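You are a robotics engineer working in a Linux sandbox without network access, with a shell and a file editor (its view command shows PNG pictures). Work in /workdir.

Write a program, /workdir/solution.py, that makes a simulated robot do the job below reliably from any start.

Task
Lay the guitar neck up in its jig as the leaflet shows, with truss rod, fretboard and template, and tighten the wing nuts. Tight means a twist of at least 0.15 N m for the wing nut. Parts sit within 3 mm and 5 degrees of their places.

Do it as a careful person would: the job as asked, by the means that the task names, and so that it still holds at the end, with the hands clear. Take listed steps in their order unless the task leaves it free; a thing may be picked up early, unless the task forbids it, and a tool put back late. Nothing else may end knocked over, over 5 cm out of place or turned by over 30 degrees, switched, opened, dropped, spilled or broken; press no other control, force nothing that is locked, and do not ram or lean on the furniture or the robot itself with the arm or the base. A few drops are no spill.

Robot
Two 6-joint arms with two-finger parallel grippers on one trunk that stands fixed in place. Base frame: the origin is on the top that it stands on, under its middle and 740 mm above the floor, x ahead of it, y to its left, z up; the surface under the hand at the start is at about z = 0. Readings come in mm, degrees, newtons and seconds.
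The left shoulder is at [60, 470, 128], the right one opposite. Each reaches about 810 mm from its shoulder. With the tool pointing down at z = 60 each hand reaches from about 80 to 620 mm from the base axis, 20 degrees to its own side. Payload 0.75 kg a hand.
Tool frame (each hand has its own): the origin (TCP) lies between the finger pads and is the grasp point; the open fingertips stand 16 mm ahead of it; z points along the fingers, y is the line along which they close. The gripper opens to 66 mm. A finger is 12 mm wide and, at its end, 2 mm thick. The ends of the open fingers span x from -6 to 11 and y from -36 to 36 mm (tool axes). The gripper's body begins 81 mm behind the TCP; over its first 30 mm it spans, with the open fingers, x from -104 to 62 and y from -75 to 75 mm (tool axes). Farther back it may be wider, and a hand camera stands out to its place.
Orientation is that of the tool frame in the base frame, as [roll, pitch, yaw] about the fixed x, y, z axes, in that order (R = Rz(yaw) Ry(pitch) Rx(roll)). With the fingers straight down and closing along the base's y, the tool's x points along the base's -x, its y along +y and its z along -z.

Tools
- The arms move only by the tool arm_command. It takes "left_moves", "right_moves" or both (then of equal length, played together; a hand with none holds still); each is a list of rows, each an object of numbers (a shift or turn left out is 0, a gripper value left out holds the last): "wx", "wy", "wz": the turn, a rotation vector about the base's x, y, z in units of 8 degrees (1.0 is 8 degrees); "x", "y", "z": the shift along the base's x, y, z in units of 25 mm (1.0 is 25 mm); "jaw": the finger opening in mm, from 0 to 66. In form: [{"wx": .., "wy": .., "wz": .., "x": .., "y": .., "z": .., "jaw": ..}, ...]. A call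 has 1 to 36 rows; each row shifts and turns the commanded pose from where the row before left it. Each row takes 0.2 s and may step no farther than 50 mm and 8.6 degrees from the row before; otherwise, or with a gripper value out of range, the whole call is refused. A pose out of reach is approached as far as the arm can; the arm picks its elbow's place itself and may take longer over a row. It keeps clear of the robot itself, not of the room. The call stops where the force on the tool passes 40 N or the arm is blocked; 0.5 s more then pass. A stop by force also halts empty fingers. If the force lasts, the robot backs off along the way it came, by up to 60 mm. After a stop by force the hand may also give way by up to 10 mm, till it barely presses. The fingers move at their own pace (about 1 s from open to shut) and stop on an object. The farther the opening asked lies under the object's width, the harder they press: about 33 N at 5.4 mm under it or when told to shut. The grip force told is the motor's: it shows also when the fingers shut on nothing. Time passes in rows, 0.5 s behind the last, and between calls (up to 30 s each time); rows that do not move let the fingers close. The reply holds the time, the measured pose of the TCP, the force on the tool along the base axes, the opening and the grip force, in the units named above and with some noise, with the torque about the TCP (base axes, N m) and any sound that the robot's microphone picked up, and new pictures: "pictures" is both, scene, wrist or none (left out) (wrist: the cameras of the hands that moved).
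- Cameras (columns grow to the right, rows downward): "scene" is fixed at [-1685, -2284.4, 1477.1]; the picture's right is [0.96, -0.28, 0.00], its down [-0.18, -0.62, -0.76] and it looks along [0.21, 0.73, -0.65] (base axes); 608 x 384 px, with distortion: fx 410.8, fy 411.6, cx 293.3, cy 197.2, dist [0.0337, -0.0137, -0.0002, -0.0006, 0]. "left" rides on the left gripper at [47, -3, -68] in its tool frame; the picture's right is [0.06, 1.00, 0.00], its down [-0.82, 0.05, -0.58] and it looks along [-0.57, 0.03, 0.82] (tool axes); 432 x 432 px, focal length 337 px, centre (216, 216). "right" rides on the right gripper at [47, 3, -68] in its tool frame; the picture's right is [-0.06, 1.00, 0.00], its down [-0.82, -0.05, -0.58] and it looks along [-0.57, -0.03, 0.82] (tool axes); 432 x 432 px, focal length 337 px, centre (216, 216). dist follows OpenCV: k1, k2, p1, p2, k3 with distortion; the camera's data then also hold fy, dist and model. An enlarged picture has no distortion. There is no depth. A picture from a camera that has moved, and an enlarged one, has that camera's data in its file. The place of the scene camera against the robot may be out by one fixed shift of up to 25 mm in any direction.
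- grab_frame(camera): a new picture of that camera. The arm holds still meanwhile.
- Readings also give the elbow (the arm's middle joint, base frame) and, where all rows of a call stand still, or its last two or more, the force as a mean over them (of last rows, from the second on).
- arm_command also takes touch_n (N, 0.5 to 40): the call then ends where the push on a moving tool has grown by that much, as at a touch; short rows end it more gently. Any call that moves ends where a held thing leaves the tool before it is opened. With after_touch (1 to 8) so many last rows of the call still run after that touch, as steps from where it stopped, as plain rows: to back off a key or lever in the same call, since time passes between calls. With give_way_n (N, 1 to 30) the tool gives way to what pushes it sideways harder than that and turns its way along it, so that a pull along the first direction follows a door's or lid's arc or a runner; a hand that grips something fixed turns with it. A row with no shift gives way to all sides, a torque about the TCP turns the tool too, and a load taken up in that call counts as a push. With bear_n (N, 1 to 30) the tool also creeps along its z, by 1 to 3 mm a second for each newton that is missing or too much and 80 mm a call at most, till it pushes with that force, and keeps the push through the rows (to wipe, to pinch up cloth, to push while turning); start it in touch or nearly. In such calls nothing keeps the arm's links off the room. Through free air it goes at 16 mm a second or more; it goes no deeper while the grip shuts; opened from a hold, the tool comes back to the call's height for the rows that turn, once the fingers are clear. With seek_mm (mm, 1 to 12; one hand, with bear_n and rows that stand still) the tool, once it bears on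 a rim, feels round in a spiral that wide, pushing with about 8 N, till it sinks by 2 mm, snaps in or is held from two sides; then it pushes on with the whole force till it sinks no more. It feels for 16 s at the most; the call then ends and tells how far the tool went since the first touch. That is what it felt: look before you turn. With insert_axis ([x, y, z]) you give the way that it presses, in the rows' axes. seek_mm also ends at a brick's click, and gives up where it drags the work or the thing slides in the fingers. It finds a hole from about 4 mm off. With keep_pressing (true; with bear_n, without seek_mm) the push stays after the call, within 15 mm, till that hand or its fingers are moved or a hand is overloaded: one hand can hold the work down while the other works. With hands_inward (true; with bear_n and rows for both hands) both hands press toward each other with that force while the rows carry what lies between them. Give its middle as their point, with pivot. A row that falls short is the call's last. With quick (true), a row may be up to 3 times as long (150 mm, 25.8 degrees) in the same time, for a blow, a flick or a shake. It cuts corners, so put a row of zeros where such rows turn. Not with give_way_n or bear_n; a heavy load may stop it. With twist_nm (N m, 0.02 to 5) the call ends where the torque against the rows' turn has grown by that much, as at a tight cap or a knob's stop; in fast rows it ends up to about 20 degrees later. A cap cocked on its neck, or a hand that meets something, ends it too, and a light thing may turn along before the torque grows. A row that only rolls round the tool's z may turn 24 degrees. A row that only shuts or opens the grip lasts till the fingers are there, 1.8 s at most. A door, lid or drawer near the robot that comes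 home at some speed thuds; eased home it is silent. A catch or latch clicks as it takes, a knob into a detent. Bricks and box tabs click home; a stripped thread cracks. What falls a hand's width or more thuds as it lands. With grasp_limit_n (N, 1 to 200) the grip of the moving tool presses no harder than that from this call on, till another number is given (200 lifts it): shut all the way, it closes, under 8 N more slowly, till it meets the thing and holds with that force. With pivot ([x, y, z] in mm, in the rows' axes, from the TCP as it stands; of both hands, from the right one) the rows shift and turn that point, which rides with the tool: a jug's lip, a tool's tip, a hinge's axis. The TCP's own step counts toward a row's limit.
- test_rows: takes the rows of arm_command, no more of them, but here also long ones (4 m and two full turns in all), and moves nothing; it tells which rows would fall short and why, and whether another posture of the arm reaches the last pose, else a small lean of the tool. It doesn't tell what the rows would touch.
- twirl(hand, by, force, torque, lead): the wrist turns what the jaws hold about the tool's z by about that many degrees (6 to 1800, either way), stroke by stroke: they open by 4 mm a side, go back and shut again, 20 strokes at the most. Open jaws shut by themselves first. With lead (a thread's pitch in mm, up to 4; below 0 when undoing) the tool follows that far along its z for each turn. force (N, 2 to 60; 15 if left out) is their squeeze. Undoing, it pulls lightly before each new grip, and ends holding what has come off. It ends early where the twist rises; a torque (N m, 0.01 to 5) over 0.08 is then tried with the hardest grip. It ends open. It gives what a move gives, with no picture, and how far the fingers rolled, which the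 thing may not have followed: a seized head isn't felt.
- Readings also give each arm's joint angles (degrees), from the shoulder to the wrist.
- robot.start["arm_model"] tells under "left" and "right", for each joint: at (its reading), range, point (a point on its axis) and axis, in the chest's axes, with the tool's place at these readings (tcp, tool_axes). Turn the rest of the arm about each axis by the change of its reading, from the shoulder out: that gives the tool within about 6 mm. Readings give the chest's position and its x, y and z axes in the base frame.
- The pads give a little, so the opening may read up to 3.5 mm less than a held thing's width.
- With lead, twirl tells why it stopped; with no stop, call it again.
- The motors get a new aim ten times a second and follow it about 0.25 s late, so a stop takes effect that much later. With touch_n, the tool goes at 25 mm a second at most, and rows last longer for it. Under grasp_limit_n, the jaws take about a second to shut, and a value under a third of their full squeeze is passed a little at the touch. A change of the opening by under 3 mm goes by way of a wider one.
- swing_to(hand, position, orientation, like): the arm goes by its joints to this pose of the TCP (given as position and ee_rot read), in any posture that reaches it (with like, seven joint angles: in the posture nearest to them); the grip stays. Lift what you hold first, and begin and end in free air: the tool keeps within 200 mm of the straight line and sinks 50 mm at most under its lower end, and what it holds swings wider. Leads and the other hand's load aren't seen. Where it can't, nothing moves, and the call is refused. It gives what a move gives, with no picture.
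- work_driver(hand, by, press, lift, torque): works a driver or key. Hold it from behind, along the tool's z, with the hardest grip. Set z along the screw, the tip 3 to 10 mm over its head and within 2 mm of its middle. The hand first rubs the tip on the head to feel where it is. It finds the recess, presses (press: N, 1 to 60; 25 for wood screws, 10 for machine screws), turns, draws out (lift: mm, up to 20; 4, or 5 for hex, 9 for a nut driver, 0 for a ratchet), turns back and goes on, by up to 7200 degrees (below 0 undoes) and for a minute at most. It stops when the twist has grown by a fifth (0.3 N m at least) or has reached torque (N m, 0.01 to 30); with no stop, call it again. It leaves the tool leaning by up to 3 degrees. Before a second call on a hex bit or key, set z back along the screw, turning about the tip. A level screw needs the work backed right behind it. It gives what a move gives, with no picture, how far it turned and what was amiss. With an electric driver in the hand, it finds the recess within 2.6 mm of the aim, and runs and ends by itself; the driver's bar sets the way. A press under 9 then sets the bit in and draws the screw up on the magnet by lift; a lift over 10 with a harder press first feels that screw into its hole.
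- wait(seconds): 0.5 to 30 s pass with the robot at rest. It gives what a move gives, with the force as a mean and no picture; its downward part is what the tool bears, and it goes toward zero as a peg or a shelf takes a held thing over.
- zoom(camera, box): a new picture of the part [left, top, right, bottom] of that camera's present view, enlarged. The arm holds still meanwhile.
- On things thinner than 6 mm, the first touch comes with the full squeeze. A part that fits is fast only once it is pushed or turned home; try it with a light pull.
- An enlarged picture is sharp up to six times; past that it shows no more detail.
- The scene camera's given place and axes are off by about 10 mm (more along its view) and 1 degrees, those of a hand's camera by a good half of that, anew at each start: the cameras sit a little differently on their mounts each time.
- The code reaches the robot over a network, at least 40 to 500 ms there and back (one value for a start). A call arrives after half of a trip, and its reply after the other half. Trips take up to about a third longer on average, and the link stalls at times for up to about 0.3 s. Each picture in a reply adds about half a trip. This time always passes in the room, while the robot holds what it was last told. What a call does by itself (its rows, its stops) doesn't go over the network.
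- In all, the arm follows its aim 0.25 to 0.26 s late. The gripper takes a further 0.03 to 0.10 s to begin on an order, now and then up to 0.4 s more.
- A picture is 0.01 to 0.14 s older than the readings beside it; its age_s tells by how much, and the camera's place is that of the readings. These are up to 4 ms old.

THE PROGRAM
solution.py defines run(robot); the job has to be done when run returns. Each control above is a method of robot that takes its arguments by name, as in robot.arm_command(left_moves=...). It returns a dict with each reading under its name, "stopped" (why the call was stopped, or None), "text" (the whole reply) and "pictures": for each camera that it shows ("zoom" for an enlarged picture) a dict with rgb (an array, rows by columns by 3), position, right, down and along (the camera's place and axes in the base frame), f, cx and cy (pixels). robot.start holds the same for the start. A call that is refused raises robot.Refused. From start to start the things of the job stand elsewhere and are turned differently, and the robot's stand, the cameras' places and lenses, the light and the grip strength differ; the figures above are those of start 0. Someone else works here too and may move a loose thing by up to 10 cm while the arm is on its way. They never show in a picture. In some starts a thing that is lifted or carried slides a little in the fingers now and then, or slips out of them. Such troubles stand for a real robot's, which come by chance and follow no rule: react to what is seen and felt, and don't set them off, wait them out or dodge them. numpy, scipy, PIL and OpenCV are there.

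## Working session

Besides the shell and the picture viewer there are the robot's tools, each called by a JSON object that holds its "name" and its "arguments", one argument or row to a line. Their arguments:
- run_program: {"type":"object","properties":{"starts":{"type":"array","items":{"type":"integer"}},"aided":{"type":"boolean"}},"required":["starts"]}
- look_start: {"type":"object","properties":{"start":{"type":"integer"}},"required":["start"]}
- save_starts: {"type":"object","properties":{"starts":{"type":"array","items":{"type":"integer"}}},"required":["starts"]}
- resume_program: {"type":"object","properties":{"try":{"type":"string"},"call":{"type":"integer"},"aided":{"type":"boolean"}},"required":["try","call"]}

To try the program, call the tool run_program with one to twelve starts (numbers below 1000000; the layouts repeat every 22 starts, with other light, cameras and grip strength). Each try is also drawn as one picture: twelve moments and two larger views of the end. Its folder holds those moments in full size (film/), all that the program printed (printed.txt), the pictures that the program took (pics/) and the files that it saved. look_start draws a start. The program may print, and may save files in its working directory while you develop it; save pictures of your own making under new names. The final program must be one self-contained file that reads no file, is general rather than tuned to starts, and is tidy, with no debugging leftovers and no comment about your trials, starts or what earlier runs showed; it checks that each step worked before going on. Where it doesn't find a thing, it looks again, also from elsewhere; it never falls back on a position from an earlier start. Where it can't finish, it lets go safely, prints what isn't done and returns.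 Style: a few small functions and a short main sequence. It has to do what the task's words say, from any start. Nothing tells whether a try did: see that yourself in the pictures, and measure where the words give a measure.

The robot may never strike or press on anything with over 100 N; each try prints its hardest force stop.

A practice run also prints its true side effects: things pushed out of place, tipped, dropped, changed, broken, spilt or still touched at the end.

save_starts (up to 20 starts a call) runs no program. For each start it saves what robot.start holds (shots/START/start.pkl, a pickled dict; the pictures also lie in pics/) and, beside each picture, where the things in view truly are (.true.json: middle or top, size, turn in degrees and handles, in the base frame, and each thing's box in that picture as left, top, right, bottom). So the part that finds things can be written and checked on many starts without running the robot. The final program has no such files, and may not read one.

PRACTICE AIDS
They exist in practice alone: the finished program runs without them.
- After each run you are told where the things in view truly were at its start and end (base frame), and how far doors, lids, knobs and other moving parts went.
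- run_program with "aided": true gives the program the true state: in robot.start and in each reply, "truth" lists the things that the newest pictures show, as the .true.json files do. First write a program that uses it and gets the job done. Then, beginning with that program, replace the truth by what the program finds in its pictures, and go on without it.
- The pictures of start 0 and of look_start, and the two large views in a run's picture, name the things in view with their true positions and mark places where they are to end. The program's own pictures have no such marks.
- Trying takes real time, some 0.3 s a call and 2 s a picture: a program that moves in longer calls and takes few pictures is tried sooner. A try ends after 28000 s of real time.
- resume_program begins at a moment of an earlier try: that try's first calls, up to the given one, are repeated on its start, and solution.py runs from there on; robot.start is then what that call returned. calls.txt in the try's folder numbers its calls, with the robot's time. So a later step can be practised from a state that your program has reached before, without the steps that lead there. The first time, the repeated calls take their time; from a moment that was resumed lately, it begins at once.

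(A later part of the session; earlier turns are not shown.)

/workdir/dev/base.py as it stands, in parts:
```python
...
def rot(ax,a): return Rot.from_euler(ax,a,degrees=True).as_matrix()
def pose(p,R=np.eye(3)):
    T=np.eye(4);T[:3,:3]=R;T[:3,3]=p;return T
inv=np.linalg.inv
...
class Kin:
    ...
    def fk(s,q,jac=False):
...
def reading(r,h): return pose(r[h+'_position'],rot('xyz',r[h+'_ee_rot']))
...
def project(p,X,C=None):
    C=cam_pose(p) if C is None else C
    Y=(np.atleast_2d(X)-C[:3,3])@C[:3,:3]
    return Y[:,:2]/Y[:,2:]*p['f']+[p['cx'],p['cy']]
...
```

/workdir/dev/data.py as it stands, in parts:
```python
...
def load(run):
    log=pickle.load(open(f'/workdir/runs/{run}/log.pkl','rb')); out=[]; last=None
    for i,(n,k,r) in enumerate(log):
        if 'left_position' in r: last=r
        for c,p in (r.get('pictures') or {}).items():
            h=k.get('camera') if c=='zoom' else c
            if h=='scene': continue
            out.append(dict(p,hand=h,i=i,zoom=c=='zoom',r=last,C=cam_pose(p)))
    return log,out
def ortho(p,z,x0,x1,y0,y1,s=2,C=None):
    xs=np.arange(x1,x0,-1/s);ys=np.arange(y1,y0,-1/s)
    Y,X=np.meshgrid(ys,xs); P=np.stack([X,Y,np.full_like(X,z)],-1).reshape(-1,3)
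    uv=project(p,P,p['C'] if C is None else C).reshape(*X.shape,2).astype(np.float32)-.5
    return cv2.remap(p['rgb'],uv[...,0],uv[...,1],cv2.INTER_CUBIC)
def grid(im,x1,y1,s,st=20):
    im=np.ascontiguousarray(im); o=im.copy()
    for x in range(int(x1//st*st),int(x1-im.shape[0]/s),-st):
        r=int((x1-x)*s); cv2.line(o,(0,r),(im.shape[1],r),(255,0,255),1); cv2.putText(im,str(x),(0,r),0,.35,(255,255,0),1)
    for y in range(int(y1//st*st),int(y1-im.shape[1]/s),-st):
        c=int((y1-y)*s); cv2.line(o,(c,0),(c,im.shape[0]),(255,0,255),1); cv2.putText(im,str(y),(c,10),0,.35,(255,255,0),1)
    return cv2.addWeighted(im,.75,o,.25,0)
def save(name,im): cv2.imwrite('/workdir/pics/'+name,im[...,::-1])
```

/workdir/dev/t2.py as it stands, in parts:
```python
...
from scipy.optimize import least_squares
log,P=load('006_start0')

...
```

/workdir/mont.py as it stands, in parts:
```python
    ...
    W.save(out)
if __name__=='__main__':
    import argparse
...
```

View /workdir/pics/a.png

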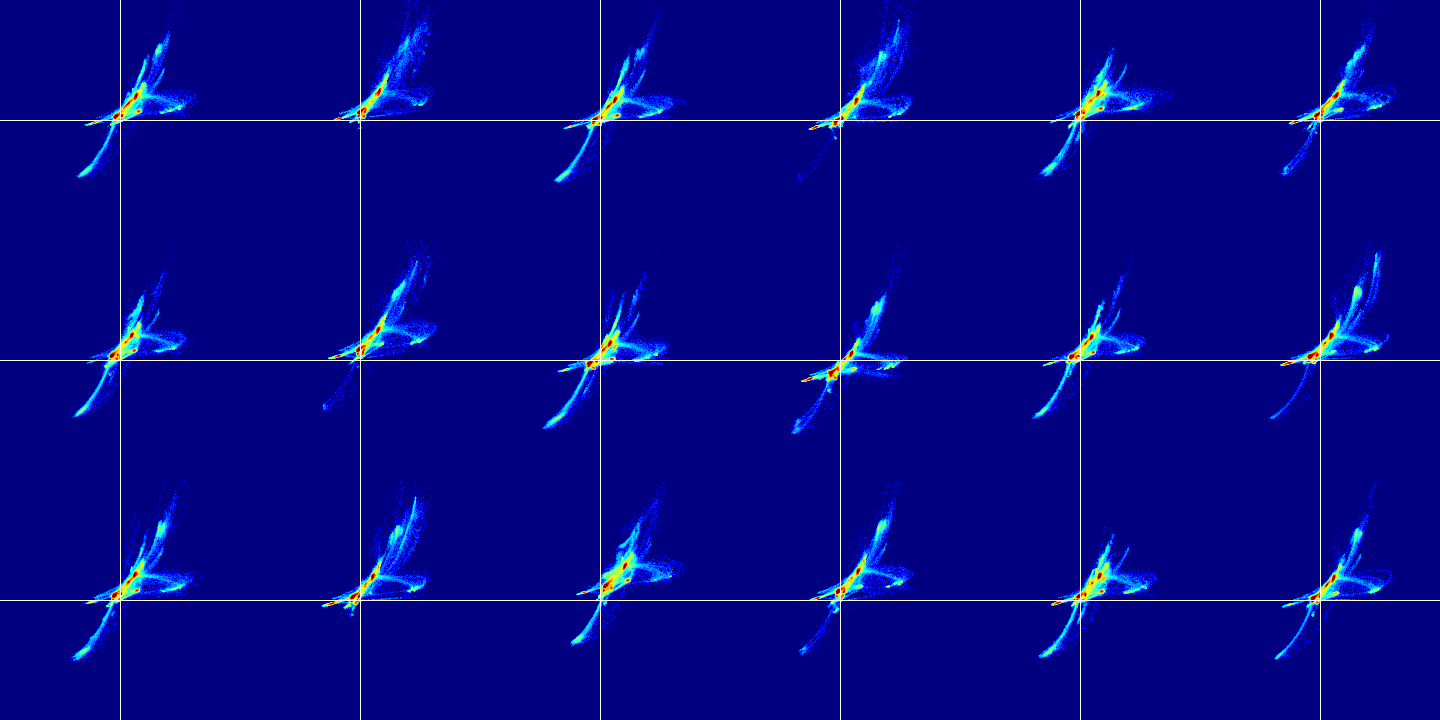

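```bash
cd /workdir/dev; cat > vis.py <<'E'
from base import *
MAT=dict( # log r/g, log b/g, log brightness against the bench; spreads
 bench=([0,0,0],[.04,.05,.25]), wood=([.23,-.26,0],[.06,.08,.25]), maple=([.12,-.14,.42],[.05,.08,.2]),
 red=([.74,-.07,-.15],[.18,.1,.3]), teal=([-.27,.04,.15],[.09,.05,.25]), blue=([-.45,.8,-.3],[.2,.25,.35]),
 brown=([.29,-.04,-.5],[.07,.06,.25]), white=([.05,.05,.5],[.05,.06,.2]), orange=([.47,-.85,0],[.1,.22,.3]),
 brass=([.25,-.9,-.1],[.15,.4,.5]), steel=([0,.08,0],[.08,.12,.6]), black=([.03,.03,-1.5],[.1,.12,.45]))
MN=list(MAT); MU=np.array([MAT[m][0] for m in MN],np.float32); SD=np.array([MAT[m][1] for m in MN],np.float32)
def logc(rgb):
    c=np.log(rgb.astype(np.float32)+4)
    return np.stack([c[...,0]-c[...,1],c[...,2]-c[...,1],c.mean(-1)],-1)
def cast(pics):
    F=np.concatenate([logc(cv2.blur(p['rgb'],(3,3))).reshape(-1,3) for p in pics]); F=F[(F[:,2]>4.3)&(F[:,2]<5.45)]
    H=cv2.GaussianBlur(np.histogram2d(F[:,0],F[:,1],bins=60,range=[[-.3,.3]]*2)[0],(0,0),2)
    H[38:]=0
    c=np.array(np.unravel_index(H.argmax(),H.shape))/100-.295
    return np.median(F[np.abs(F[:,:2]-c).max(1)<.05],0)
def prep(p,wb):
    F=logc(cv2.GaussianBlur(p['rgb'].astype(np.float32),(0,0),.6))-wb.astype(np.float32)
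    m=(np.abs(F[...,:2]).max(-1)<.04)&(np.abs(F[...,2])<.5)
    if m.mean()>.05: F[...,2]-=.7*np.median(F[m,2])
    p['F']=F
def rect(x,y,l,w): return [(x-l/2,y-w/2),(x+l/2,y-w/2),(x+l/2,y+w/2),(x-l/2,y+w/2)]
def disc(x,y,r,n=16): return [(x+r*np.cos(a),y+r*np.sin(a)) for a in np.arange(n)*2*np.pi/n]
class Shape:
    """rows: point(3) outward(3) tangent(3) drop mat kind top"""
    def __init__(s): s.E=[];s.solids=[];s.rods=[]
    def line(s,poly,z,mat,drop=0,kind=0,top=None,flip=False,skip=()):
        poly=np.array(poly,float)
        for i,(a,b) in enumerate(zip(poly,np.roll(poly,-1,0))):
            if i in skip: continue
            L=np.linalg.norm(b-a);t=(b-a)/L;n=max(1,int(L/1.5-.77));o=np.array([t[1],-t[0]])*(-1 if flip else 1)
            for u in (np.arange(n)+1.)/(n+1): s.E.append([*(a+(b-a)*u),z,*o,0,*t,0,drop,MN.index(mat),kind,z if top is None else top])
    def ring(s,x,y,r,z,mat,flip=False):
        for a in np.arange(16)*np.pi/8:
            o=np.array([np.cos(a),np.sin(a)]); s.E.append([x+r*o[0],y+r*o[1],z,*(-o if flip else o),0,-o[1],o[0],0,0,MN.index(mat),3 if flip else 0,z])
    def prism(s,poly,z0,z1,mat,crease=True,skip=(),bevel=0):
        s.solids.append((np.array([(*p,z) for z in(z0,z1) for p in poly]),z1))
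        s.line(poly,z1-bevel,mat,z1-bevel-z0,1 if crease else 0,z1,skip=skip)
        if not crease: s.line(poly,z0,mat,z0-z1,2,z1,skip=skip)
    def rod(s,a,b,r,mat):
        a=np.array(a,float);b=np.array(b,float);L=np.linalg.norm(b-a);t=(b-a)/L;n=int(L/1.5-.77)
        for u in (np.arange(n)+1.)/(n+1):
            for sg in(1,-1): s.E.append([*(a+(b-a)*u),0,0,0,*t,sg*r,MN.index(mat),4,max(a[2],b[2])+r])
    def done(s): s.E=np.array(s.E); return s
def place(E,T,cam):
    P=E[:,:3]@T[:3,:3].T+T[:3,3];O=E[:,3:6]@T[:3,:3].T;Tn=E[:,6:9]@T[:3,:3].T
    c=E[:,11]==4
    if c.any():
        d=np.cross(Tn[c],P[c]-cam);d/=np.linalg.norm(d,axis=1)[:,None]
        P[c]+=d*E[c,9:10];O[c]=d*np.sign(E[c,9:10])
    return P,O,Tn
def level_map(p,C,items):
    L=np.full((432,432),-50,np.float32);S=[]
    for sh,T in items:
        for V,top in sh.solids: S.append((T[2,3]+top,V@T[:3,:3].T+T[:3,3]))
    for top,V in sorted(S,key=lambda a:a[0]):
        Y=(V-C[:3,3])@C[:3,:3]
        if (Y[:,2]<10).all(): continue
        if (Y[:,2]<10).any():
            a,b=Y[Y[:,2]>=10],Y[Y[:,2]<10]; Y=np.vstack([a]+[a+(q-a)*((10-a[:,2])/(q[2]-a[:,2]))[:,None] for q in b])
        uv=Y[:,:2]/Y[:,2:]*p['f']+[p['cx'],p['cy']]
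        cv2.fillConvexPoly(L,cv2.convexHull(np.int32(np.clip(uv,-2e4,2e4))),float(top))
    return cv2.dilate(L,np.ones((5,5),np.uint8))
def samples(p,C,sh,T,L,gap=4):
    E=sh.E;P,O,Tn=place(E,T,C[:3,3]);z=(P-C[:3,3])@C[:3,2]
    with np.errstate(all='ignore'):
        uv=project(p,P,C);ok=(z>20)&(uv>4).all(1)&(uv<428).all(1)
    i=np.flatnonzero(ok);P,O,Tn,uv,E=P[i],O[i],Tn[i],uv[i],E[i]
    t=project(p,P+Tn*.1,C)-uv;t/=np.linalg.norm(t,axis=1)[:,None]+1e-9;n=t[:,::-1]*[1,-1]
    o=((project(p,P+O*.1,C)-uv)*n).sum(1)*10;n*=np.sign(o)[:,None]
    side=((project(p,P-T[:3,2]*E[:,9:10],C)-uv)*n).sum(1);kind=E[:,11]
    faces=((C[:3,3]-P)*O).sum(1)>0
    ok=np.select([kind==1,kind==2,kind==0],[(side<.7)|(side>3.5),faces,side<.5],True)
    ok&=L[uv[:,1].astype(int),uv[:,0].astype(int)]<=T[2,3]+E[:,12]+.5
    k=np.flatnonzero(ok);key=(uv[k]//gap).astype(int)@[1,512]+512*512*((np.arctan2(n[k,1],n[k,0])*2/np.pi+.3)%4).astype(int)
    k=k[np.unique(key,return_index=True)[1]]
    return dict(i=i[k],P=P[k],uv=uv[k],n=n[k],mat=E[k,10].astype(int),dark=((kind==1)&(side>1)|(kind==3))[k],scale=(p['f']/z[i])[k])
def profiles(p,S,R):
    d=np.arange(-R-3,R+3.01,.5,dtype=np.float32);n=S['n'];t=n[:,::-1]*[1,-1]
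    xy=S['uv'][:,None]+n[:,None]*d[None,:,None]-.5
    F=sum(cv2.remap(p['F'],*np.float32(xy+t[:,None]*k).transpose(2,0,1),cv2.INTER_LINEAR,borderMode=cv2.BORDER_REPLICATE) for k in(-1,0,1))/3
    mu,sd=MU[S['mat']][:,None],SD[S['mat']][:,None]
    D=(((F-mu)/sd)**2).sum(-1)
    V=np.exp(F@np.float32([[2/3,-1/3,-1/3],[-1/3,-1/3,2/3],[1,1,1]]))
    m=len(d);sl=lambda A,k:A[:,6+k:m-6+k]
    g=np.linalg.norm(sl(V,1)-sl(V,-1),axis=-1)
    con=np.linalg.norm((sl(F,3)-sl(F,-3))*np.float32([2,2,1]),axis=-1)
    away=np.where(S['dark'][:,None],sl(F,4)[...,2]<sl(F,-4)[...,2]-.08,sl(D,4)>sl(D,-4)+1.5)
    peak=np.zeros_like(g,bool);peak[:,1:-1]=(g[:,1:-1]>=g[:,:-2])&(g[:,1:-1]>g[:,2:])
    s=peak*away*np.clip(con/.3-.3,0,1)/(1+(np.minimum(sl(D,-4),sl(D,-6))/12)**3)
    sub=np.zeros_like(g);sub[:,1:-1]=.25*(g[:,:-2]-g[:,2:])/np.minimum(g[:,:-2]-2*g[:,1:-1]+g[:,2:],-1e-6)
    return s,d[6:m-6]+np.clip(sub,-.3,.3)
def pick(s,d,centre,sig):
    w=s/(1+((d-centre[:,None])/np.reshape(sig,(-1,1)))**2);j=w.argmax(1);k=np.arange(len(j))
    return d[k,j],s[k,j]
def classes(F):
    D=(((F[...,None,:]-MU)/SD)**2).sum(-1)+2*np.log(SD.prod(1)/SD.prod(1).min())
    w=np.exp(-.5*D);return w/(w.sum(-1,keepdims=True)+2e-5)
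E
cat > shapes0.py <<'E'
from vis import *
D0=dict(jl=700,jw=126,jt=15,sh=10,sbev=1,ex=338.5,el=20,ew=44,hx=-290,hy=39,hl=32,hw=20,nx=94,ny=36,
 s1=-203,s2=-16,sy=47,sr=3,st=70,wr=7,wt=1.5,
 nt=20,nh=15,nw0=56,nw1=48,nn=137.5,nc=165,q0=-308,q1=-281,q2=118,qw0=10.5,qw=7.5,h1x=-303,h1y=16,h2x=76,h2y=-14,hr=3.4,p1x=160,p1y=0,p2x=240,p2y=10,pr=3,
 fw1=43,f1x=-208,f1y=16,f2x=171,f2y=-14,fr=3.5,bx=47,br=3.7,rw=6,rn=24,rr=4.5,kx=22,kr=3.7,rbev=.5)
for k in(1,3,5,7,9,12,15,17,19):
    a,b=232.5-648*(1-2**(-(k-1)/12)),232.5-648*(1-2**(-k/12)); w=[0,0]
    D0[f'i{k}a']=b+.16*(a-b);D0[f'i{k}b']=b+.75*(a-b);D0[f'i{k}c']=b+.16*(a-b);D0[f'i{k}t']=17+k*.3;D0[f'i{k}u']=-14-k*.2
def shapes(d):
    g=type('o',(),d);S={}
    s=Shape();s.prism(rect(0,0,g.jl,g.jw),0,g.jt,'wood')
    for r in [rect(g.ex,0,g.el,g.ew),rect(-g.ex,0,g.el,g.ew)]+[rect(x,sg*y,g.hl,g.hw) for x,y in((g.hx,g.hy),(g.nx,g.ny)) for sg in(1,-1)]:
        s.prism(r,g.jt,g.jt+g.sh,'red',False,bevel=g.sbev)
    for x in(g.s1,g.s2):
        for y in(g.sy,-g.sy): s.rod((x,y,22),(x,y,62),g.sr,'steel'); s.ring(x,y,g.wr,g.jt+g.wt,'steel')
    S['jig']=s.done()
    s=Shape();s.prism([(-327.5,-g.nw0/2),(g.nn,-g.nw1/2),(g.nn,g.nw1/2),(-327.5,g.nw0/2)],0,g.nt,'maple')
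    s.prism([(g.nn,-g.nw1/2),(g.nc,-42),(327.5,-42),(327.5,42),(g.nc,42),(g.nn,g.nw1/2)],0,g.nh,'teal',skip=(5,))
    s.line([(g.q0,-g.qw0/2),(g.q1,-g.qw0/2),(g.q1+.01,-g.qw/2),(g.q2,-g.qw/2),(g.q2,g.qw/2),(g.q1+.01,g.qw/2),(g.q1,g.qw0/2),(g.q0,g.qw0/2)],g.nt,'maple',kind=3,flip=True)
    s.ring(g.h1x,g.h1y,g.hr,g.nt,'maple',True);s.ring(g.h2x,g.h2y,g.hr,g.nt,'maple',True)
    S['neck']=s.done()
    s=Shape();s.prism([(-232.5,-27),(232.5,-g.fw1/2),(232.5,g.fw1/2),(-232.5,27)],0,6,'brown')
    s.ring(g.f1x,g.f1y,g.fr,6,'brown',True);s.ring(g.f2x,g.f2y,g.fr,6,'brown',True)
    for k in(1,3,5,7,9,12,15,17,19): s.line([(d[f'i{k}c'],d[f'i{k}u']),(d[f'i{k}b'],d[f'i{k}t']),(d[f'i{k}a'],d[f'i{k}t'])],6,'white')
    S['board']=s.done()
    s=Shape();s.prism(rect(0,0,24,116),0,16,'orange');s.ring(0,g.bx,g.br,16,'orange',True);s.ring(0,-g.bx,g.br,16,'orange',True);S['bar']=S['bar2']=s.done()
    s=Shape();s.prism(rect(g.rn/2,0,428-g.rn,g.rw),0,9,'blue',False,bevel=g.rbev);s.rod((-212,0,4.5),(-192,0,4.5),g.rr,'brass');S['rod']=s.done()
    s=Shape();s.prism(rect(0,0,32,90),0,18,'wood');S['block']=s.done()
    return S
W0=dict(jig=[368,162,0,-90],neck=[237,136,0,-89],board=[536,351,12,-90],rod=[473,351,12,-90],bar=[626,-204,0,58],bar2=[515,47,0,-86],block=[378,-266,0,-69])
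def flat(v): return pose(v[:3],rot('z',v[3]))
E
cat > align.py <<'E'
from data import *
from shapes0 import *
def jac_cam(p,C,P):
    Y=(P-C[:3,3])@C[:3,:3];f=p['f'];z=Y[:,2]
    A=np.zeros((len(P),2,3));A[:,0,0]=A[:,1,1]=f/z;A[:,:,2]=-f*Y[:,:2]/z[:,None]**2
    A=A@C[:3,:3].T
    return A
def twist(A,P,o): return np.concatenate([A,np.cross((P-o)[:,None],A)],-1)
def moved(T,d): return pose(T[:3,3]+d[:3],cv2.Rodrigues(np.array(d[3:6],float))[0]@T[:3,:3])
def delta(T,T0): return np.r_[T[:3,3]-T0[:3,3],cv2.Rodrigues(T[:3,:3]@T0[:3,:3].T)[0].ravel()]
def finger_mask(p):
    m=np.uint8(cv2.blur(p['F'][...,2],(5,5))<-.95);m=cv2.morphologyEx(m,cv2.MORPH_OPEN,np.ones((15,15),np.uint8))
    return cv2.dilate(m,np.ones((11,11),np.uint8))>0
def gather(p,C,S,W):
    L=level_map(p,C,[(S[k],flat(W[k])) for k in W]);L[p['fm']]=999
    Z={k:samples(p,C,S[k],flat(W[k]),L) for k in W}
    A={f:np.concatenate([Z[k][f] for k in W]) for f in Z['jig']};A['obj']=np.concatenate([[k]*len(Z[k]['i']) for k in W])
    return A
def coarse(p,C,S,W):
    K=classes(cv2.resize(p['F'],(216,216),interpolation=cv2.INTER_AREA));K=np.ascontiguousarray(K)
    ok=~p['fm'][::2,::2];K-=.3;K*=ok[...,None]
    P=[];M=[];SG=[]
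    for k in W:
        E=S[k].E[::4];E=E[(E[:,11]<2)];X,O,_=place(E,flat(W[k]),C[:3,3])
        P+=[X-O*3,X+O*5];M+=[E[:,10]]*2;SG+=[np.ones(len(E)),-np.ones(len(E))*.7]
    P=np.concatenate(P);M=np.concatenate(M).astype(int);SG=np.concatenate(SG)*np.where(np.isin(M,[MN.index('red'),MN.index('white')]),3,1)
    uv=project(p,P,C);ok=((P-C[:3,3])@C[:3,2]>30)&(abs(uv-216)<260).all(1);P,M,SG,uv=P[ok],M[ok],SG[ok],uv[ok]
    if len(P)<20: return C
    Jc=-twist(jac_cam(p,C,P),P,C[:3,3]);sd=np.r_[7,7,7,np.radians([3,3,3])];mu=np.zeros(6);cov=np.diag(sd**2);rng=np.random.default_rng(0)
    for bl in(4,3,2,1.5,1,1,1):
        Kb=np.pad(np.dstack([cv2.GaussianBlur(K[...,c],(0,0),bl) for c in range(K.shape[2])]),((1,1),(1,1),(0,0)))
        H=rng.multivariate_normal(mu,cov,2500);q=np.clip((uv+np.einsum('nij,hj->hni',Jc,H,optimize=True))/2+1,0,217).astype(int)
        sc=(Kb[q[...,1],q[...,0],M]*SG).sum(1)-1*((H/sd)**2).sum(1)
        e=H[np.argsort(-sc)[:60]];mu=e.mean(0);cov=np.cov(e.T)*1.5
    return moved(C,mu)
def refine(p,C,C0,S,W,sched=(14,10,6,4,3)):
    sd=np.r_[8,8,8,np.radians([3,3,3])]
    for R in sched:
        A=gather(p,C,S,W)
        if len(A['i'])<10: return C,0,0
        s,d=profiles(p,A,R);Jn=-np.einsum('ni,nij->nj',A['n'],twist(jac_cam(p,C,A['P']),A['P'],C[:3,3]));x=np.zeros(6)
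        for sig in np.geomspace(R/1.5,R/4,5):
            m,w=pick(s,d,Jn@x,sig);w=w/(1+((m-Jn@x)/sig)**2)**2*.2
            x=np.linalg.solve((Jn.T*w)@Jn+np.diag(sd**-2),(Jn.T*w)@m-delta(C,C0)/sd**2)
        C=moved(C,x)
    return C,np.mean((abs(m-Jn@x)<1.5)&(w>0)),len(m)
def overlay(p,C,S,W,z=2,R=4):
    im=cv2.resize(p['rgb'],None,fx=z,fy=z,interpolation=cv2.INTER_CUBIC);A=gather(p,C,S,W)
    if len(A['i']):
        s,d=profiles(p,A,R);m,w=pick(s,d,np.zeros(len(s)),2)
        for uv,mm,ww in zip(A['uv'],m,w): cv2.circle(im,tuple(np.int32(uv*z*8-4)),8,(0,255,0) if ww>.1 and abs(mm)<1 else (255,255,0) if ww>.1 else (255,0,255),-1,cv2.LINE_AA,3)
    return im[::-1,::-1]
def load_prep(run):
    log,P=load(run)
    for h in('left','right'):
        wb=cast([p for p in P if p['hand']==h and not p['zoom']])
        for p in P:
            if p['hand']==h: prep(p,wb);p['fm']=finger_mask(p)
    return log,P
if __name__=='__main__':
    log,P=load_prep('006_start0');S=shapes(D0);out=[]
    for k in(29,33,39,31,27,38):
        p=P[k];t=time.time();C=coarse(p,p['C'],S,W0);t1=time.time();C,q,n=refine(p,C,p['C'],S,W0);d=delta(C,p['C'])
        print(k,d[:3],np.degrees(d[3:]),q,n,t1-t,time.time()-t1);out.append(overlay(p,C,S,W0,1.4))
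    save('a.png',np.vstack([np.hstack(out[:3]),np.hstack(out[3:])]))
E
python3 align.py
```

```text
29 [ -1.34  -2.88 -10.45] [ 1.67 -0.19  3.22] 0.8754134509371555 907 1.9767541885375977 0.16568541526794434
33 [ 3.04 -1.47 -8.3 ] [ 1.92 -0.88  3.45] 0.8352788586251622 771 1.4628746509552002 0.1505591869354248
39 [-0.12 -2.85  8.02] [-2.13 -0.56 -3.53] 0.8691099476439791 764 2.0226821899414062 0.1626453399658203
31 [-5.67  0.37 -6.  ] [1.09 0.21 3.62] 0.8552188552188552 891 1.8564398288726807 0.1689615249633789
27 [ -0.47  -3.28 -12.95] [ 1.65 -0.55  2.99] 0.8059701492537313 804 1.2229106426239014 0.12408661842346191
38 [-2.65  1.    4.04] [-3.14 -0.02 -3.07] 0.7916666666666666 408 0.9707369804382324 0.1085808277130127
```

View /workdir/pics/a.png

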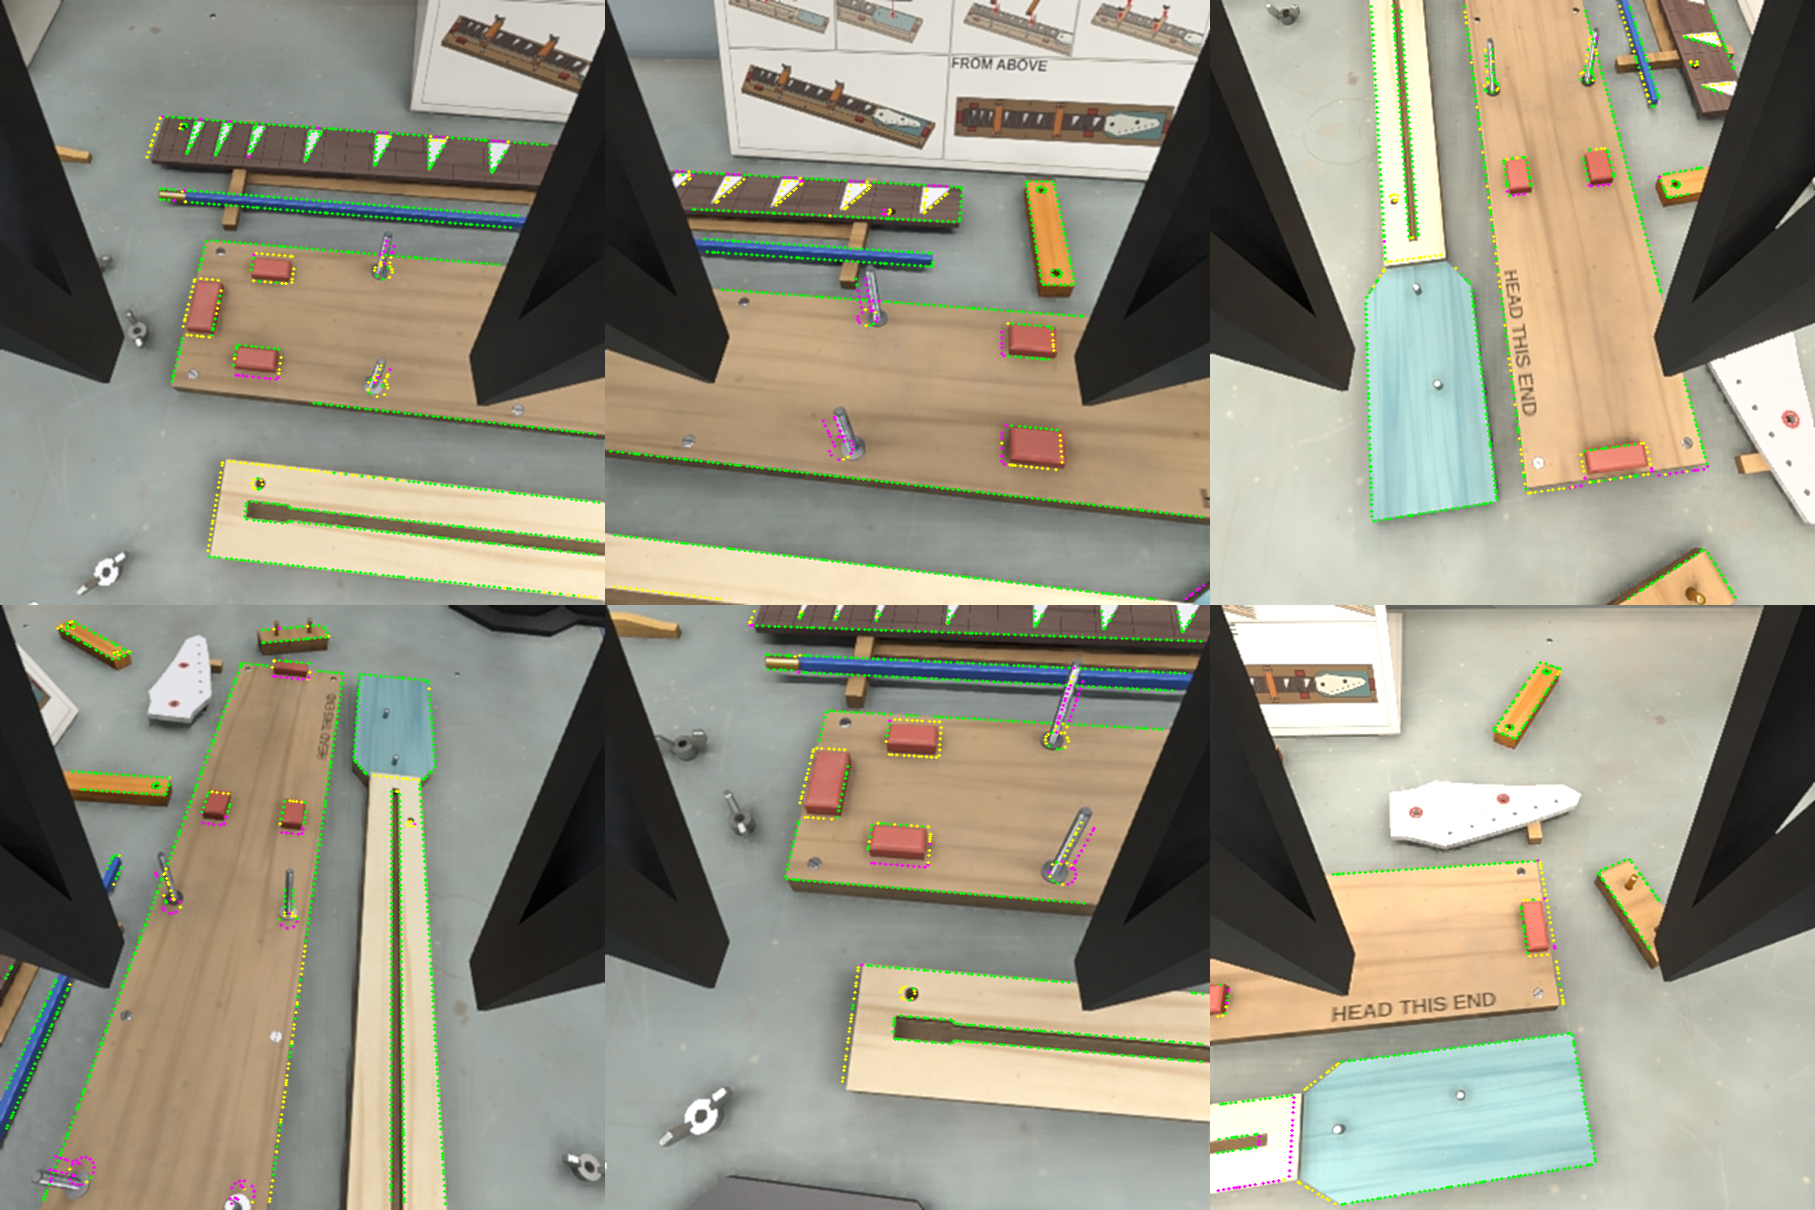

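```bash
cd /workdir/dev; cat > ba.py <<'E'
from align import *
import sys,os,copy,importlib
RUNS=['006_start0','006_start22','006_start44','006_start66']
def views():
    V=[]
    for run in RUNS:
        log,P=load_prep(run)
        for p in P:
            p['run']=run
            if p['i'] in(1,2) or p['i']>52: continue
            if p['zoom']: V[-1].append(p)
            else: V.append([p])
    return V
def cam_of(p,v,C): return C@inv(v[0]['C'])@p['C']
def ba_step(V,Cs,D,W,free,R,sig,prior):
    S=shapes(D);dS={}
    for k in free:
        dS[k]=shapes({**D,k:D[k]+1e-3})
    objs=list(W);ng=len(free)+3*len(objs);H=np.zeros((ng,ng));g=np.zeros(ng);back=[];res=[]
    sd=np.r_[8,8,8,np.radians([3,3,3])]
    for v,C in zip(V,Cs):
        Hc=np.diag(sd**-2.);gc=-delta(C,v[0]['C'])/sd**2;B=np.zeros((6,ng))
        for p in v:
            Cp=cam_of(p,v,C);A=gather(p,Cp,S,W)
            if len(A['i'])<5: continue
            s,d=profiles(p,A,int(R*(2 if p['zoom'] else 1)));sg=sig*(2 if p['zoom'] else 1);m,w=pick(s,d,np.zeros(len(s)),sg)
            res+=list(m[w>.1]/A['scale'][w>.1]);w=w/(1+(m/sg)**2)**2/(.3**2+(.1*A['scale'])**2)*.15
            An=np.einsum('ni,nij->nj',A['n'],jac_cam(p,Cp,A['P']));Jc=-np.c_[An,np.cross(A['P']-C[:3,3],An)];Jg=np.zeros((len(m),ng))
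            for oi,o in enumerate(objs):
                k=A['obj']==o
                if not k.any(): continue
                T=flat(W[o]);Jg[k,len(free)+3*oi:len(free)+3*oi+3]=np.c_[An[k,:2],np.radians(np.cross(A['P'][k]-T[:3,3],An[k])[:,2])]
                for fi,f in enumerate(free):
                    if dS[f][o].E.shape!=S[o].E.shape: continue
                    E=dS[f][o].E[A['i'][k]]
                    if (E!=S[o].E[A['i'][k]]).any(): Jg[k,fi]=((place(E,T,Cp[:3,3])[0]-A['P'][k])*An[k]).sum(1)*1e3
            Hc+=(Jc.T*w)@Jc;gc+=(Jc.T*w)@m;B+=(Jc.T*w)@Jg;H+=(Jg.T*w)@Jg;g+=(Jg.T*w)@m
        Hi=inv(Hc);H-=B.T@Hi@B;g-=B.T@Hi@gc;back.append((Hi,gc,B))
    ps=np.r_[[3.]*len(free),np.concatenate([[.4,.4,.3] if o not in('jig','fix') else [9,9,3] for o in objs])]
    x0=np.r_[[D[k]-prior[k] for k in free],np.concatenate([np.subtract(W[o],W0[o])[[0,1,3]] for o in objs])]
    H+=np.diag(ps**-2.);g-=x0/ps**2;x=np.linalg.solve(H,g);err=np.sqrt(np.diag(inv(H)))
    for k,dx in zip(free,x): D[k]+=dx
    for oi,o in enumerate(objs): W[o]=np.array(W[o],float);W[o][[0,1,3]]+=x[len(free)+3*oi:][:3]
    Cs[:]=[moved(C,Hi@(gc-B@x)) for C,(Hi,gc,B) in zip(Cs,back)]
    print('R',R,'median abs res mm',np.median(np.abs(res)).round(3),len(res),flush=True)
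    return dict(zip(free,err))
if __name__=='__main__':
    V=views();D=dict(D0);W=copy.deepcopy(W0)
    if os.path.exists('ba.pkl'):
        Cs,D1,W1=pickle.load(open('ba.pkl','rb'));D.update({k:v for k,v in D1.items() if k in D});W.update(W1)
    else:
        S=shapes(D);Cs=[]
        for v in V:
            p=v[0];C=coarse(p,p['C'],S,W);C,q,n=refine(p,C,p['C'],S,W);Cs.append(C)
            if q<.65: print('poor',p['run'],p['i'],round(q,2),n)
    free=[k for k in D if k not in('st','p1x','p1y','p2x','p2y','pr','kx','kr')]
    for R,sig in eval(sys.argv[1]): err=ba_step(V,Cs,D,W,free,R,sig,D0)
    pickle.dump((Cs,D,W),open('ba.pkl','wb'))
    print(' '.join(f"{k}={D[k]:.2f}"+(f"(±{err[k]:.1f})" if err[k]>.25 else '') for k in free));print(W)
E
time python3 ba.py "[(10,6),(10,4),(8,3),(6,2),(4,1.5),(4,1),(3,1),(3,1)]"
```

```text
poor 006_start66 14 0.64 181
R 10 median abs res mm 0.353 79010
R 10 median abs res mm 0.161 80176
R 8 median abs res mm 0.131 80005
R 6 median abs res mm 0.122 79728
R 4 median abs res mm 0.115 79251
R 4 median abs res mm 0.113 79227
R 3 median abs res mm 0.109 78729
R 3 median abs res mm 0.107 78713
jl=699.79 jw=124.42 jt=16.90 sh=10.54(±2.1) sbev=0.46(±2.1) ex=336.91 el=17.75 ew=39.34 hx=-290.21 hy=37.22 hl=29.54 hw=15.01 nx=100.12 ny=35.51 s1=-205.14 s2=-4.95 sy=46.04 sr=3.02 wr=6.96 wt=2.98 nt=21.83 nh=15.81 nw0=57.80 nw1=48.92 nn=142.50 nc=167.36 q0=-309.19 q1=-282.06 q2=123.55 qw0=10.55 qw=7.28 h1x=-302.52 h1y=16.01 h2x=82.47 h2y=-13.99 hr=3.27 fw1=44.98 f1x=-209.61 f1y=16.00 f2x=175.53 f2y=-13.95 fr=3.26 bx=46.10 br=3.76 rw=5.50 rn=23.92 rr=4.30 rbev=0.43 i1a=199.03 i1b=221.96 i1c=199.11 i1t=19.01 i1u=-14.87 i3a=131.35 i3b=151.69 i3c=131.35 i3t=19.60 i3u=-15.64 i5a=71.24 i5b=89.61 i5c=71.00 i5t=20.41 i5u=-17.22(±0.4) i7a=17.64 i7b=34.03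 i7c=17.48 i7t=20.91 i7u=-17.68(±0.4) i9a=-30.16 i9b=-15.48 i9c=-30.26 i9t=21.39 i9u=-18.15(±0.4) i12a=-92.16 i12b=-79.92 i12c=-92.22 i12t=21.89 i12u=-18.57(±0.4) i15a=-144.38 i15b=-134.00 i15c=-144.51 i15t=22.43 i15u=-19.81(±0.6) i17a=-174.33 i17b=-165.25 i17c=-174.39 i17t=22.64 i17u=-18.91(±0.4) i19a=-201.10 i19b=-193.02 i19c=-201.16 i19t=22.87 i19u=-19.38(±0.4)
{'jig': array([367.73, 165.27,   0.  , -89.99]), 'neck': array([237.03, 136.35,   0.  , -88.97]), 'board': array([535.92, 350.9 ,  12.  , -90.03]), 'rod': array([473.1 , 351.04,  12.  , -90.04]), 'bar': array([ 626.01, -204.15,    0.  ,   58.1 ]), 'bar2': array([514.86,  47.26,   0.  , -85.96]), 'block': array([ 378.05, -266.03,    0.  ,  -69.47])}
real	4m17.586s
user	5m40.912s
sys	0m32.549s
```

```bash
cd /workdir/dev; cat > t4.py <<'E'
from ba import *
from scipy.optimize import least_squares
Cs,D,W=pickle.load(open('ba.pkl','rb'))
V=views();data=[];S=shapes(D)
for v,C in zip(V,Cs):
    p=v[0];A=gather(p,C,S,W)
    An=np.einsum('ni,nij->nj',A['n'],jac_cam(p,C,A['P']));Jc=-np.c_[An,np.cross(A['P']-C[:3,3],An)]
    data.append(dict(run=p['run'],i=p['i'],hand=p['hand'],C=C,C0=p['C'],r={k:x for k,x in p['r'].items() if k!='pictures'},H=Jc.T@Jc*.1/.3**2,n=len(An)))
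pickle.dump(data,open('cams.pkl','wb'))
p=[v for v in V if v[0]['i']==41][0];k=[v is p for v in V].index(True)
ims=[]
for i in(41,43):
    k=[j for j,v in enumerate(V) if v[0]['i']==i][0]
    ims.append(grid(ortho(V[k][0],18,436,536,-249,-49,4.5,Cs[k]),536,-49,4.5,10))
for i in(36,38):
    k=[j for j,v in enumerate(V) if v[0]['i']==i][0]
    ims.append(grid(ortho(V[k][0],16,187,287,-200,0,4.5,Cs[k]),287,0,4.5,10))
save('a.png',np.vstack([np.hstack(ims[:2]),np.hstack(ims[2:])]))
E
python3 t4.py; cat > t5.py <<'E'
from align import *
from scipy.optimize import least_squares
data=pickle.load(open('cams.pkl','rb'))
for run in sorted({d['run'] for d in data}):
  log=pickle.load(open(f'/workdir/runs/{run}/log.pkl','rb'))
  for h in('left','right'):
    kin=Kin(log[0][2],h);ds=[d for d in data if d['run']==run and d['hand']==h and d['n']>250]
    Q={i:np.array(r[h+'_joint angles'])[J] for i,(n,k,r) in enumerate(log) if 'left_position' in r}
    rows_=[];ys=[];Ws=[];fkerr=[]
    for d in ds:
        q=Q[d['i']];T,Jq,Pj=kin.fk(q,True);C=d['C0'];Tr=reading(d['r'],h);fkerr.append(delta(Tr,T))
        ax=Jq[3:].T;Jc=np.vstack([np.cross(ax,C[:3,3]-Pj).T,ax.T])*np.pi/180
        Jm=np.zeros((6,6));Jm[:3,:3]=Tr[:3,:3];Jm[3:,3:]=Tr[:3,:3]*np.pi/180
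        tau=lambda X,j:np.cross(X-Pj[j],[0,0,-1])@ax[j]/300
        com=Tr[:3,3]-Tr[:3,2]*110;el=Pj[2];wr=Pj[4]
        prev=[Q[i] for i in Q if i<d['i']];sg=np.tanh((q-prev[-1])/1.) if prev else np.zeros(6)
        cols=[Jc,Jm,np.c_[Jc[:,1]*(tau(com,1)+.5*tau(wr,1)+.9*tau(el,1)),Jc[:,2]*(tau(com,2)+.5*tau(wr,2)),Jc[:,3]*tau(com,3),Jc[:,4]*tau(com,4)],Jc*sg,Jc*(q-kin.q0)/60]
        rows_.append(np.hstack(cols));ys.append(delta(d['C'],C));Ws.append(np.linalg.cholesky(inv(inv(d['H'])+np.diag([.2**2]*3+[.001**2]*3))).T)
    pri=np.r_[[3]*6,[5]*3,[.6]*3,[2]*4,[.5]*6,[1]*6]
    print(run,h,len(ds),'fk err',np.abs(fkerr).max(0)[:3])
    for name,use in(('off+mount',range(12)),('+sag',range(16)),('+backlash',range(22)),('+gain',range(28))):
        use=list(use);A=np.vstack([w@r[:,use] for w,r in zip(Ws,rows_)]+[np.diag(1/pri[use])]);y=np.r_[np.concatenate([w@y for w,y in zip(Ws,ys)]),np.zeros(len(use))]
        x=np.linalg.lstsq(A,y,rcond=None)[0];e=np.array([y-r[:,use]@x for r,y in zip(rows_,ys)])
        print('  ',name,'rms',e[:,:3].std(0),np.degrees(e[:,3:].std(0)),x if name=='+backlash' else x[22:] if name=='+gain' else '')
E
python3 t5.py
```

```text
006_start0 left 18 fk err [0.39 0.52 0.52]
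   off+mount rms [0.61 0.77 1.19] [0.18 0.16 0.1 ] 
   +sag rms [0.69 0.74 1.  ] [0.18 0.2  0.1 ] 
   +backlash rms [0.75 0.67 0.96] [0.17 0.2  0.07] [ 0.06  0.82 -4.18 -0.86  1.67  3.75 -3.67 -1.28  7.72 -0.26 -0.5   0.16 -0.15  2.24  1.82 -1.35 -0.03  0.04 -0.03  0.03 -0.06 -0.08]
   +gain rms [0.85 0.53 0.93] [0.16 0.22 0.1 ] [-0.23 -0.9  -0.09 -0.35  0.4  -0.05]
006_start0 right 7 fk err [0.64 0.31 0.2 ]
   off+mount rms [0.61 0.82 0.91] [0.12 0.08 0.05] 
   +sag rms [0.53 0.79 0.45] [0.11 0.06 0.07] 
   +backlash rms [0.52 0.55 0.43] [0.08 0.08 0.08] [ 0.06  1.73 -0.91 -0.94  2.29  3.28  3.64  0.01 -4.57  0.55 -0.09  0.15 -0.29 -0.27 -0.2  -0.4  -0.07  0.03  0.14 -0.02  0.03 -0.04]
   +gain rms [0.49 0.54 0.45] [0.1  0.09 0.08] [-0.18 -0.3  -0.68  0.07  0.29 -0.05]
006_start22 left 18 fk err [0.3  0.3  0.69]
   off+mount rms [0.67 0.73 1.07] [0.2  0.18 0.05] 
   +sag rms [0.75 0.7  0.92] [0.2  0.2  0.05] 
   +backlash rms [0.76 0.63 0.89] [0.19 0.2  0.04] [ 0.29  0.67 -3.12 -0.9   1.51  2.97 -4.9   2.35  4.16  0.14 -0.43 -0.55 -0.12  1.64  1.29 -1.42  0.01  0.04  0.    0.07 -0.04 -0.04]
   +gain rms [0.82 0.57 0.84] [0.19 0.22 0.1 ] [-0.3  -1.76 -0.09 -0.24  0.24 -0.05]
006_start22 right 6 fk err [0.25 0.45 0.62]
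   off+mount rms [0.57 0.8  1.04] [0.09 0.09 0.03] 
   +sag rms [0.53 0.78 0.53] [0.09 0.07 0.06] 
   +backlash rms [0.35 0.37 0.5 ] [0.07 0.08 0.07] [ 0.01  1.61 -0.45 -1.    2.28  3.74  1.74 -1.69 -0.6   0.47  0.17  0.16 -0.28 -0.57  0.15 -0.2  -0.08  0.11  0.28  0.    0.11 -0.01]
   +gain rms [0.45 0.42 0.46] [0.05 0.1  0.06] [-0.   -0.6  -0.87 -0.03  0.68 -0.04]
006_start44 left 18 fk err [0.6  0.66 0.46]
   off+mount rms [0.87 0.99 1.02] [0.16 0.14 0.05] 
   +sag rms [0.95 0.94 0.88] [0.16 0.16 0.05] 
   +backlash rms [0.99 0.84 0.78] [0.14 0.16 0.06] [ 0.37  0.92 -3.86 -0.91  1.48  2.79  6.53 -0.07 -3.79 -0.62 -0.12 -0.81 -0.13  2.06  1.45 -2.09  0.04  0.05 -0.01  0.09 -0.06 -0.  ]
   +gain rms [0.86 0.52 0.78] [0.14 0.17 0.14] [-0.4  -1.57 -0.06 -0.2   0.07 -0.07]
006_start44 right 6 fk err [0.42 0.59 0.51]
   off+mount rms [0.59 0.91 0.66] [0.11 0.1  0.05] 
   +sag rms [0.52 0.89 0.35] [0.11 0.09 0.06] 
   +backlash rms [0.52 0.58 0.34] [0.07 0.11 0.08] [-0.09  1.32 -0.66 -0.83  1.9   3.57 -3.37 -3.64 -6.24  0.41  0.22  0.13 -0.19 -0.2   0.34 -1.86 -0.08  0.03  0.1   0.01 -0.02 -0.05]
   +gain rms [0.57 0.6  0.34] [0.06 0.13 0.07] [-0.29 -0.58 -1.27 -0.25  0.84 -0.1 ]
006_start66 left 18 fk err [0.37 0.55 0.68]
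   off+mount rms [0.84 1.54 0.8 ] [0.15 0.11 0.08] 
   +sag rms [0.87 1.53 0.76] [0.17 0.12 0.08] 
   +backlash rms [0.89 1.48 0.71] [0.16 0.13 0.05] [ 0.37  0.52 -4.09 -0.89  1.53  2.61  3.67 -8.59 -4.33 -0.5  -0.12 -0.43 -0.07  2.36  1.12 -2.37  0.01  0.02 -0.02 -0.   -0.08 -0.05]
   +gain rms [0.82 1.41 0.74] [0.17 0.15 0.11] [-0.31 -0.49  0.02 -0.27  0.34 -0.05]
006_start66 right 7 fk err [0.5  0.81 0.29]
   off+mount rms [0.79 0.55 0.96] [0.14 0.14 0.1 ] 
   +sag rms [0.68 0.53 0.43] [0.13 0.12 0.11] 
   +backlash rms [0.78 0.37 0.45] [0.12 0.13 0.09] [ 0.02  1.56  0.   -0.92  1.6   3.76  1.01  8.24 -2.7  -0.09  0.42  0.03 -0.32 -0.32 -0.17 -2.49 -0.08 -0.02  0.07  0.01 -0.01 -0.03]
   +gain rms [0.78 0.4  0.46] [0.13 0.14 0.07] [-0.21 -0.23 -0.67 -0.07  0.77 -0.14]
```

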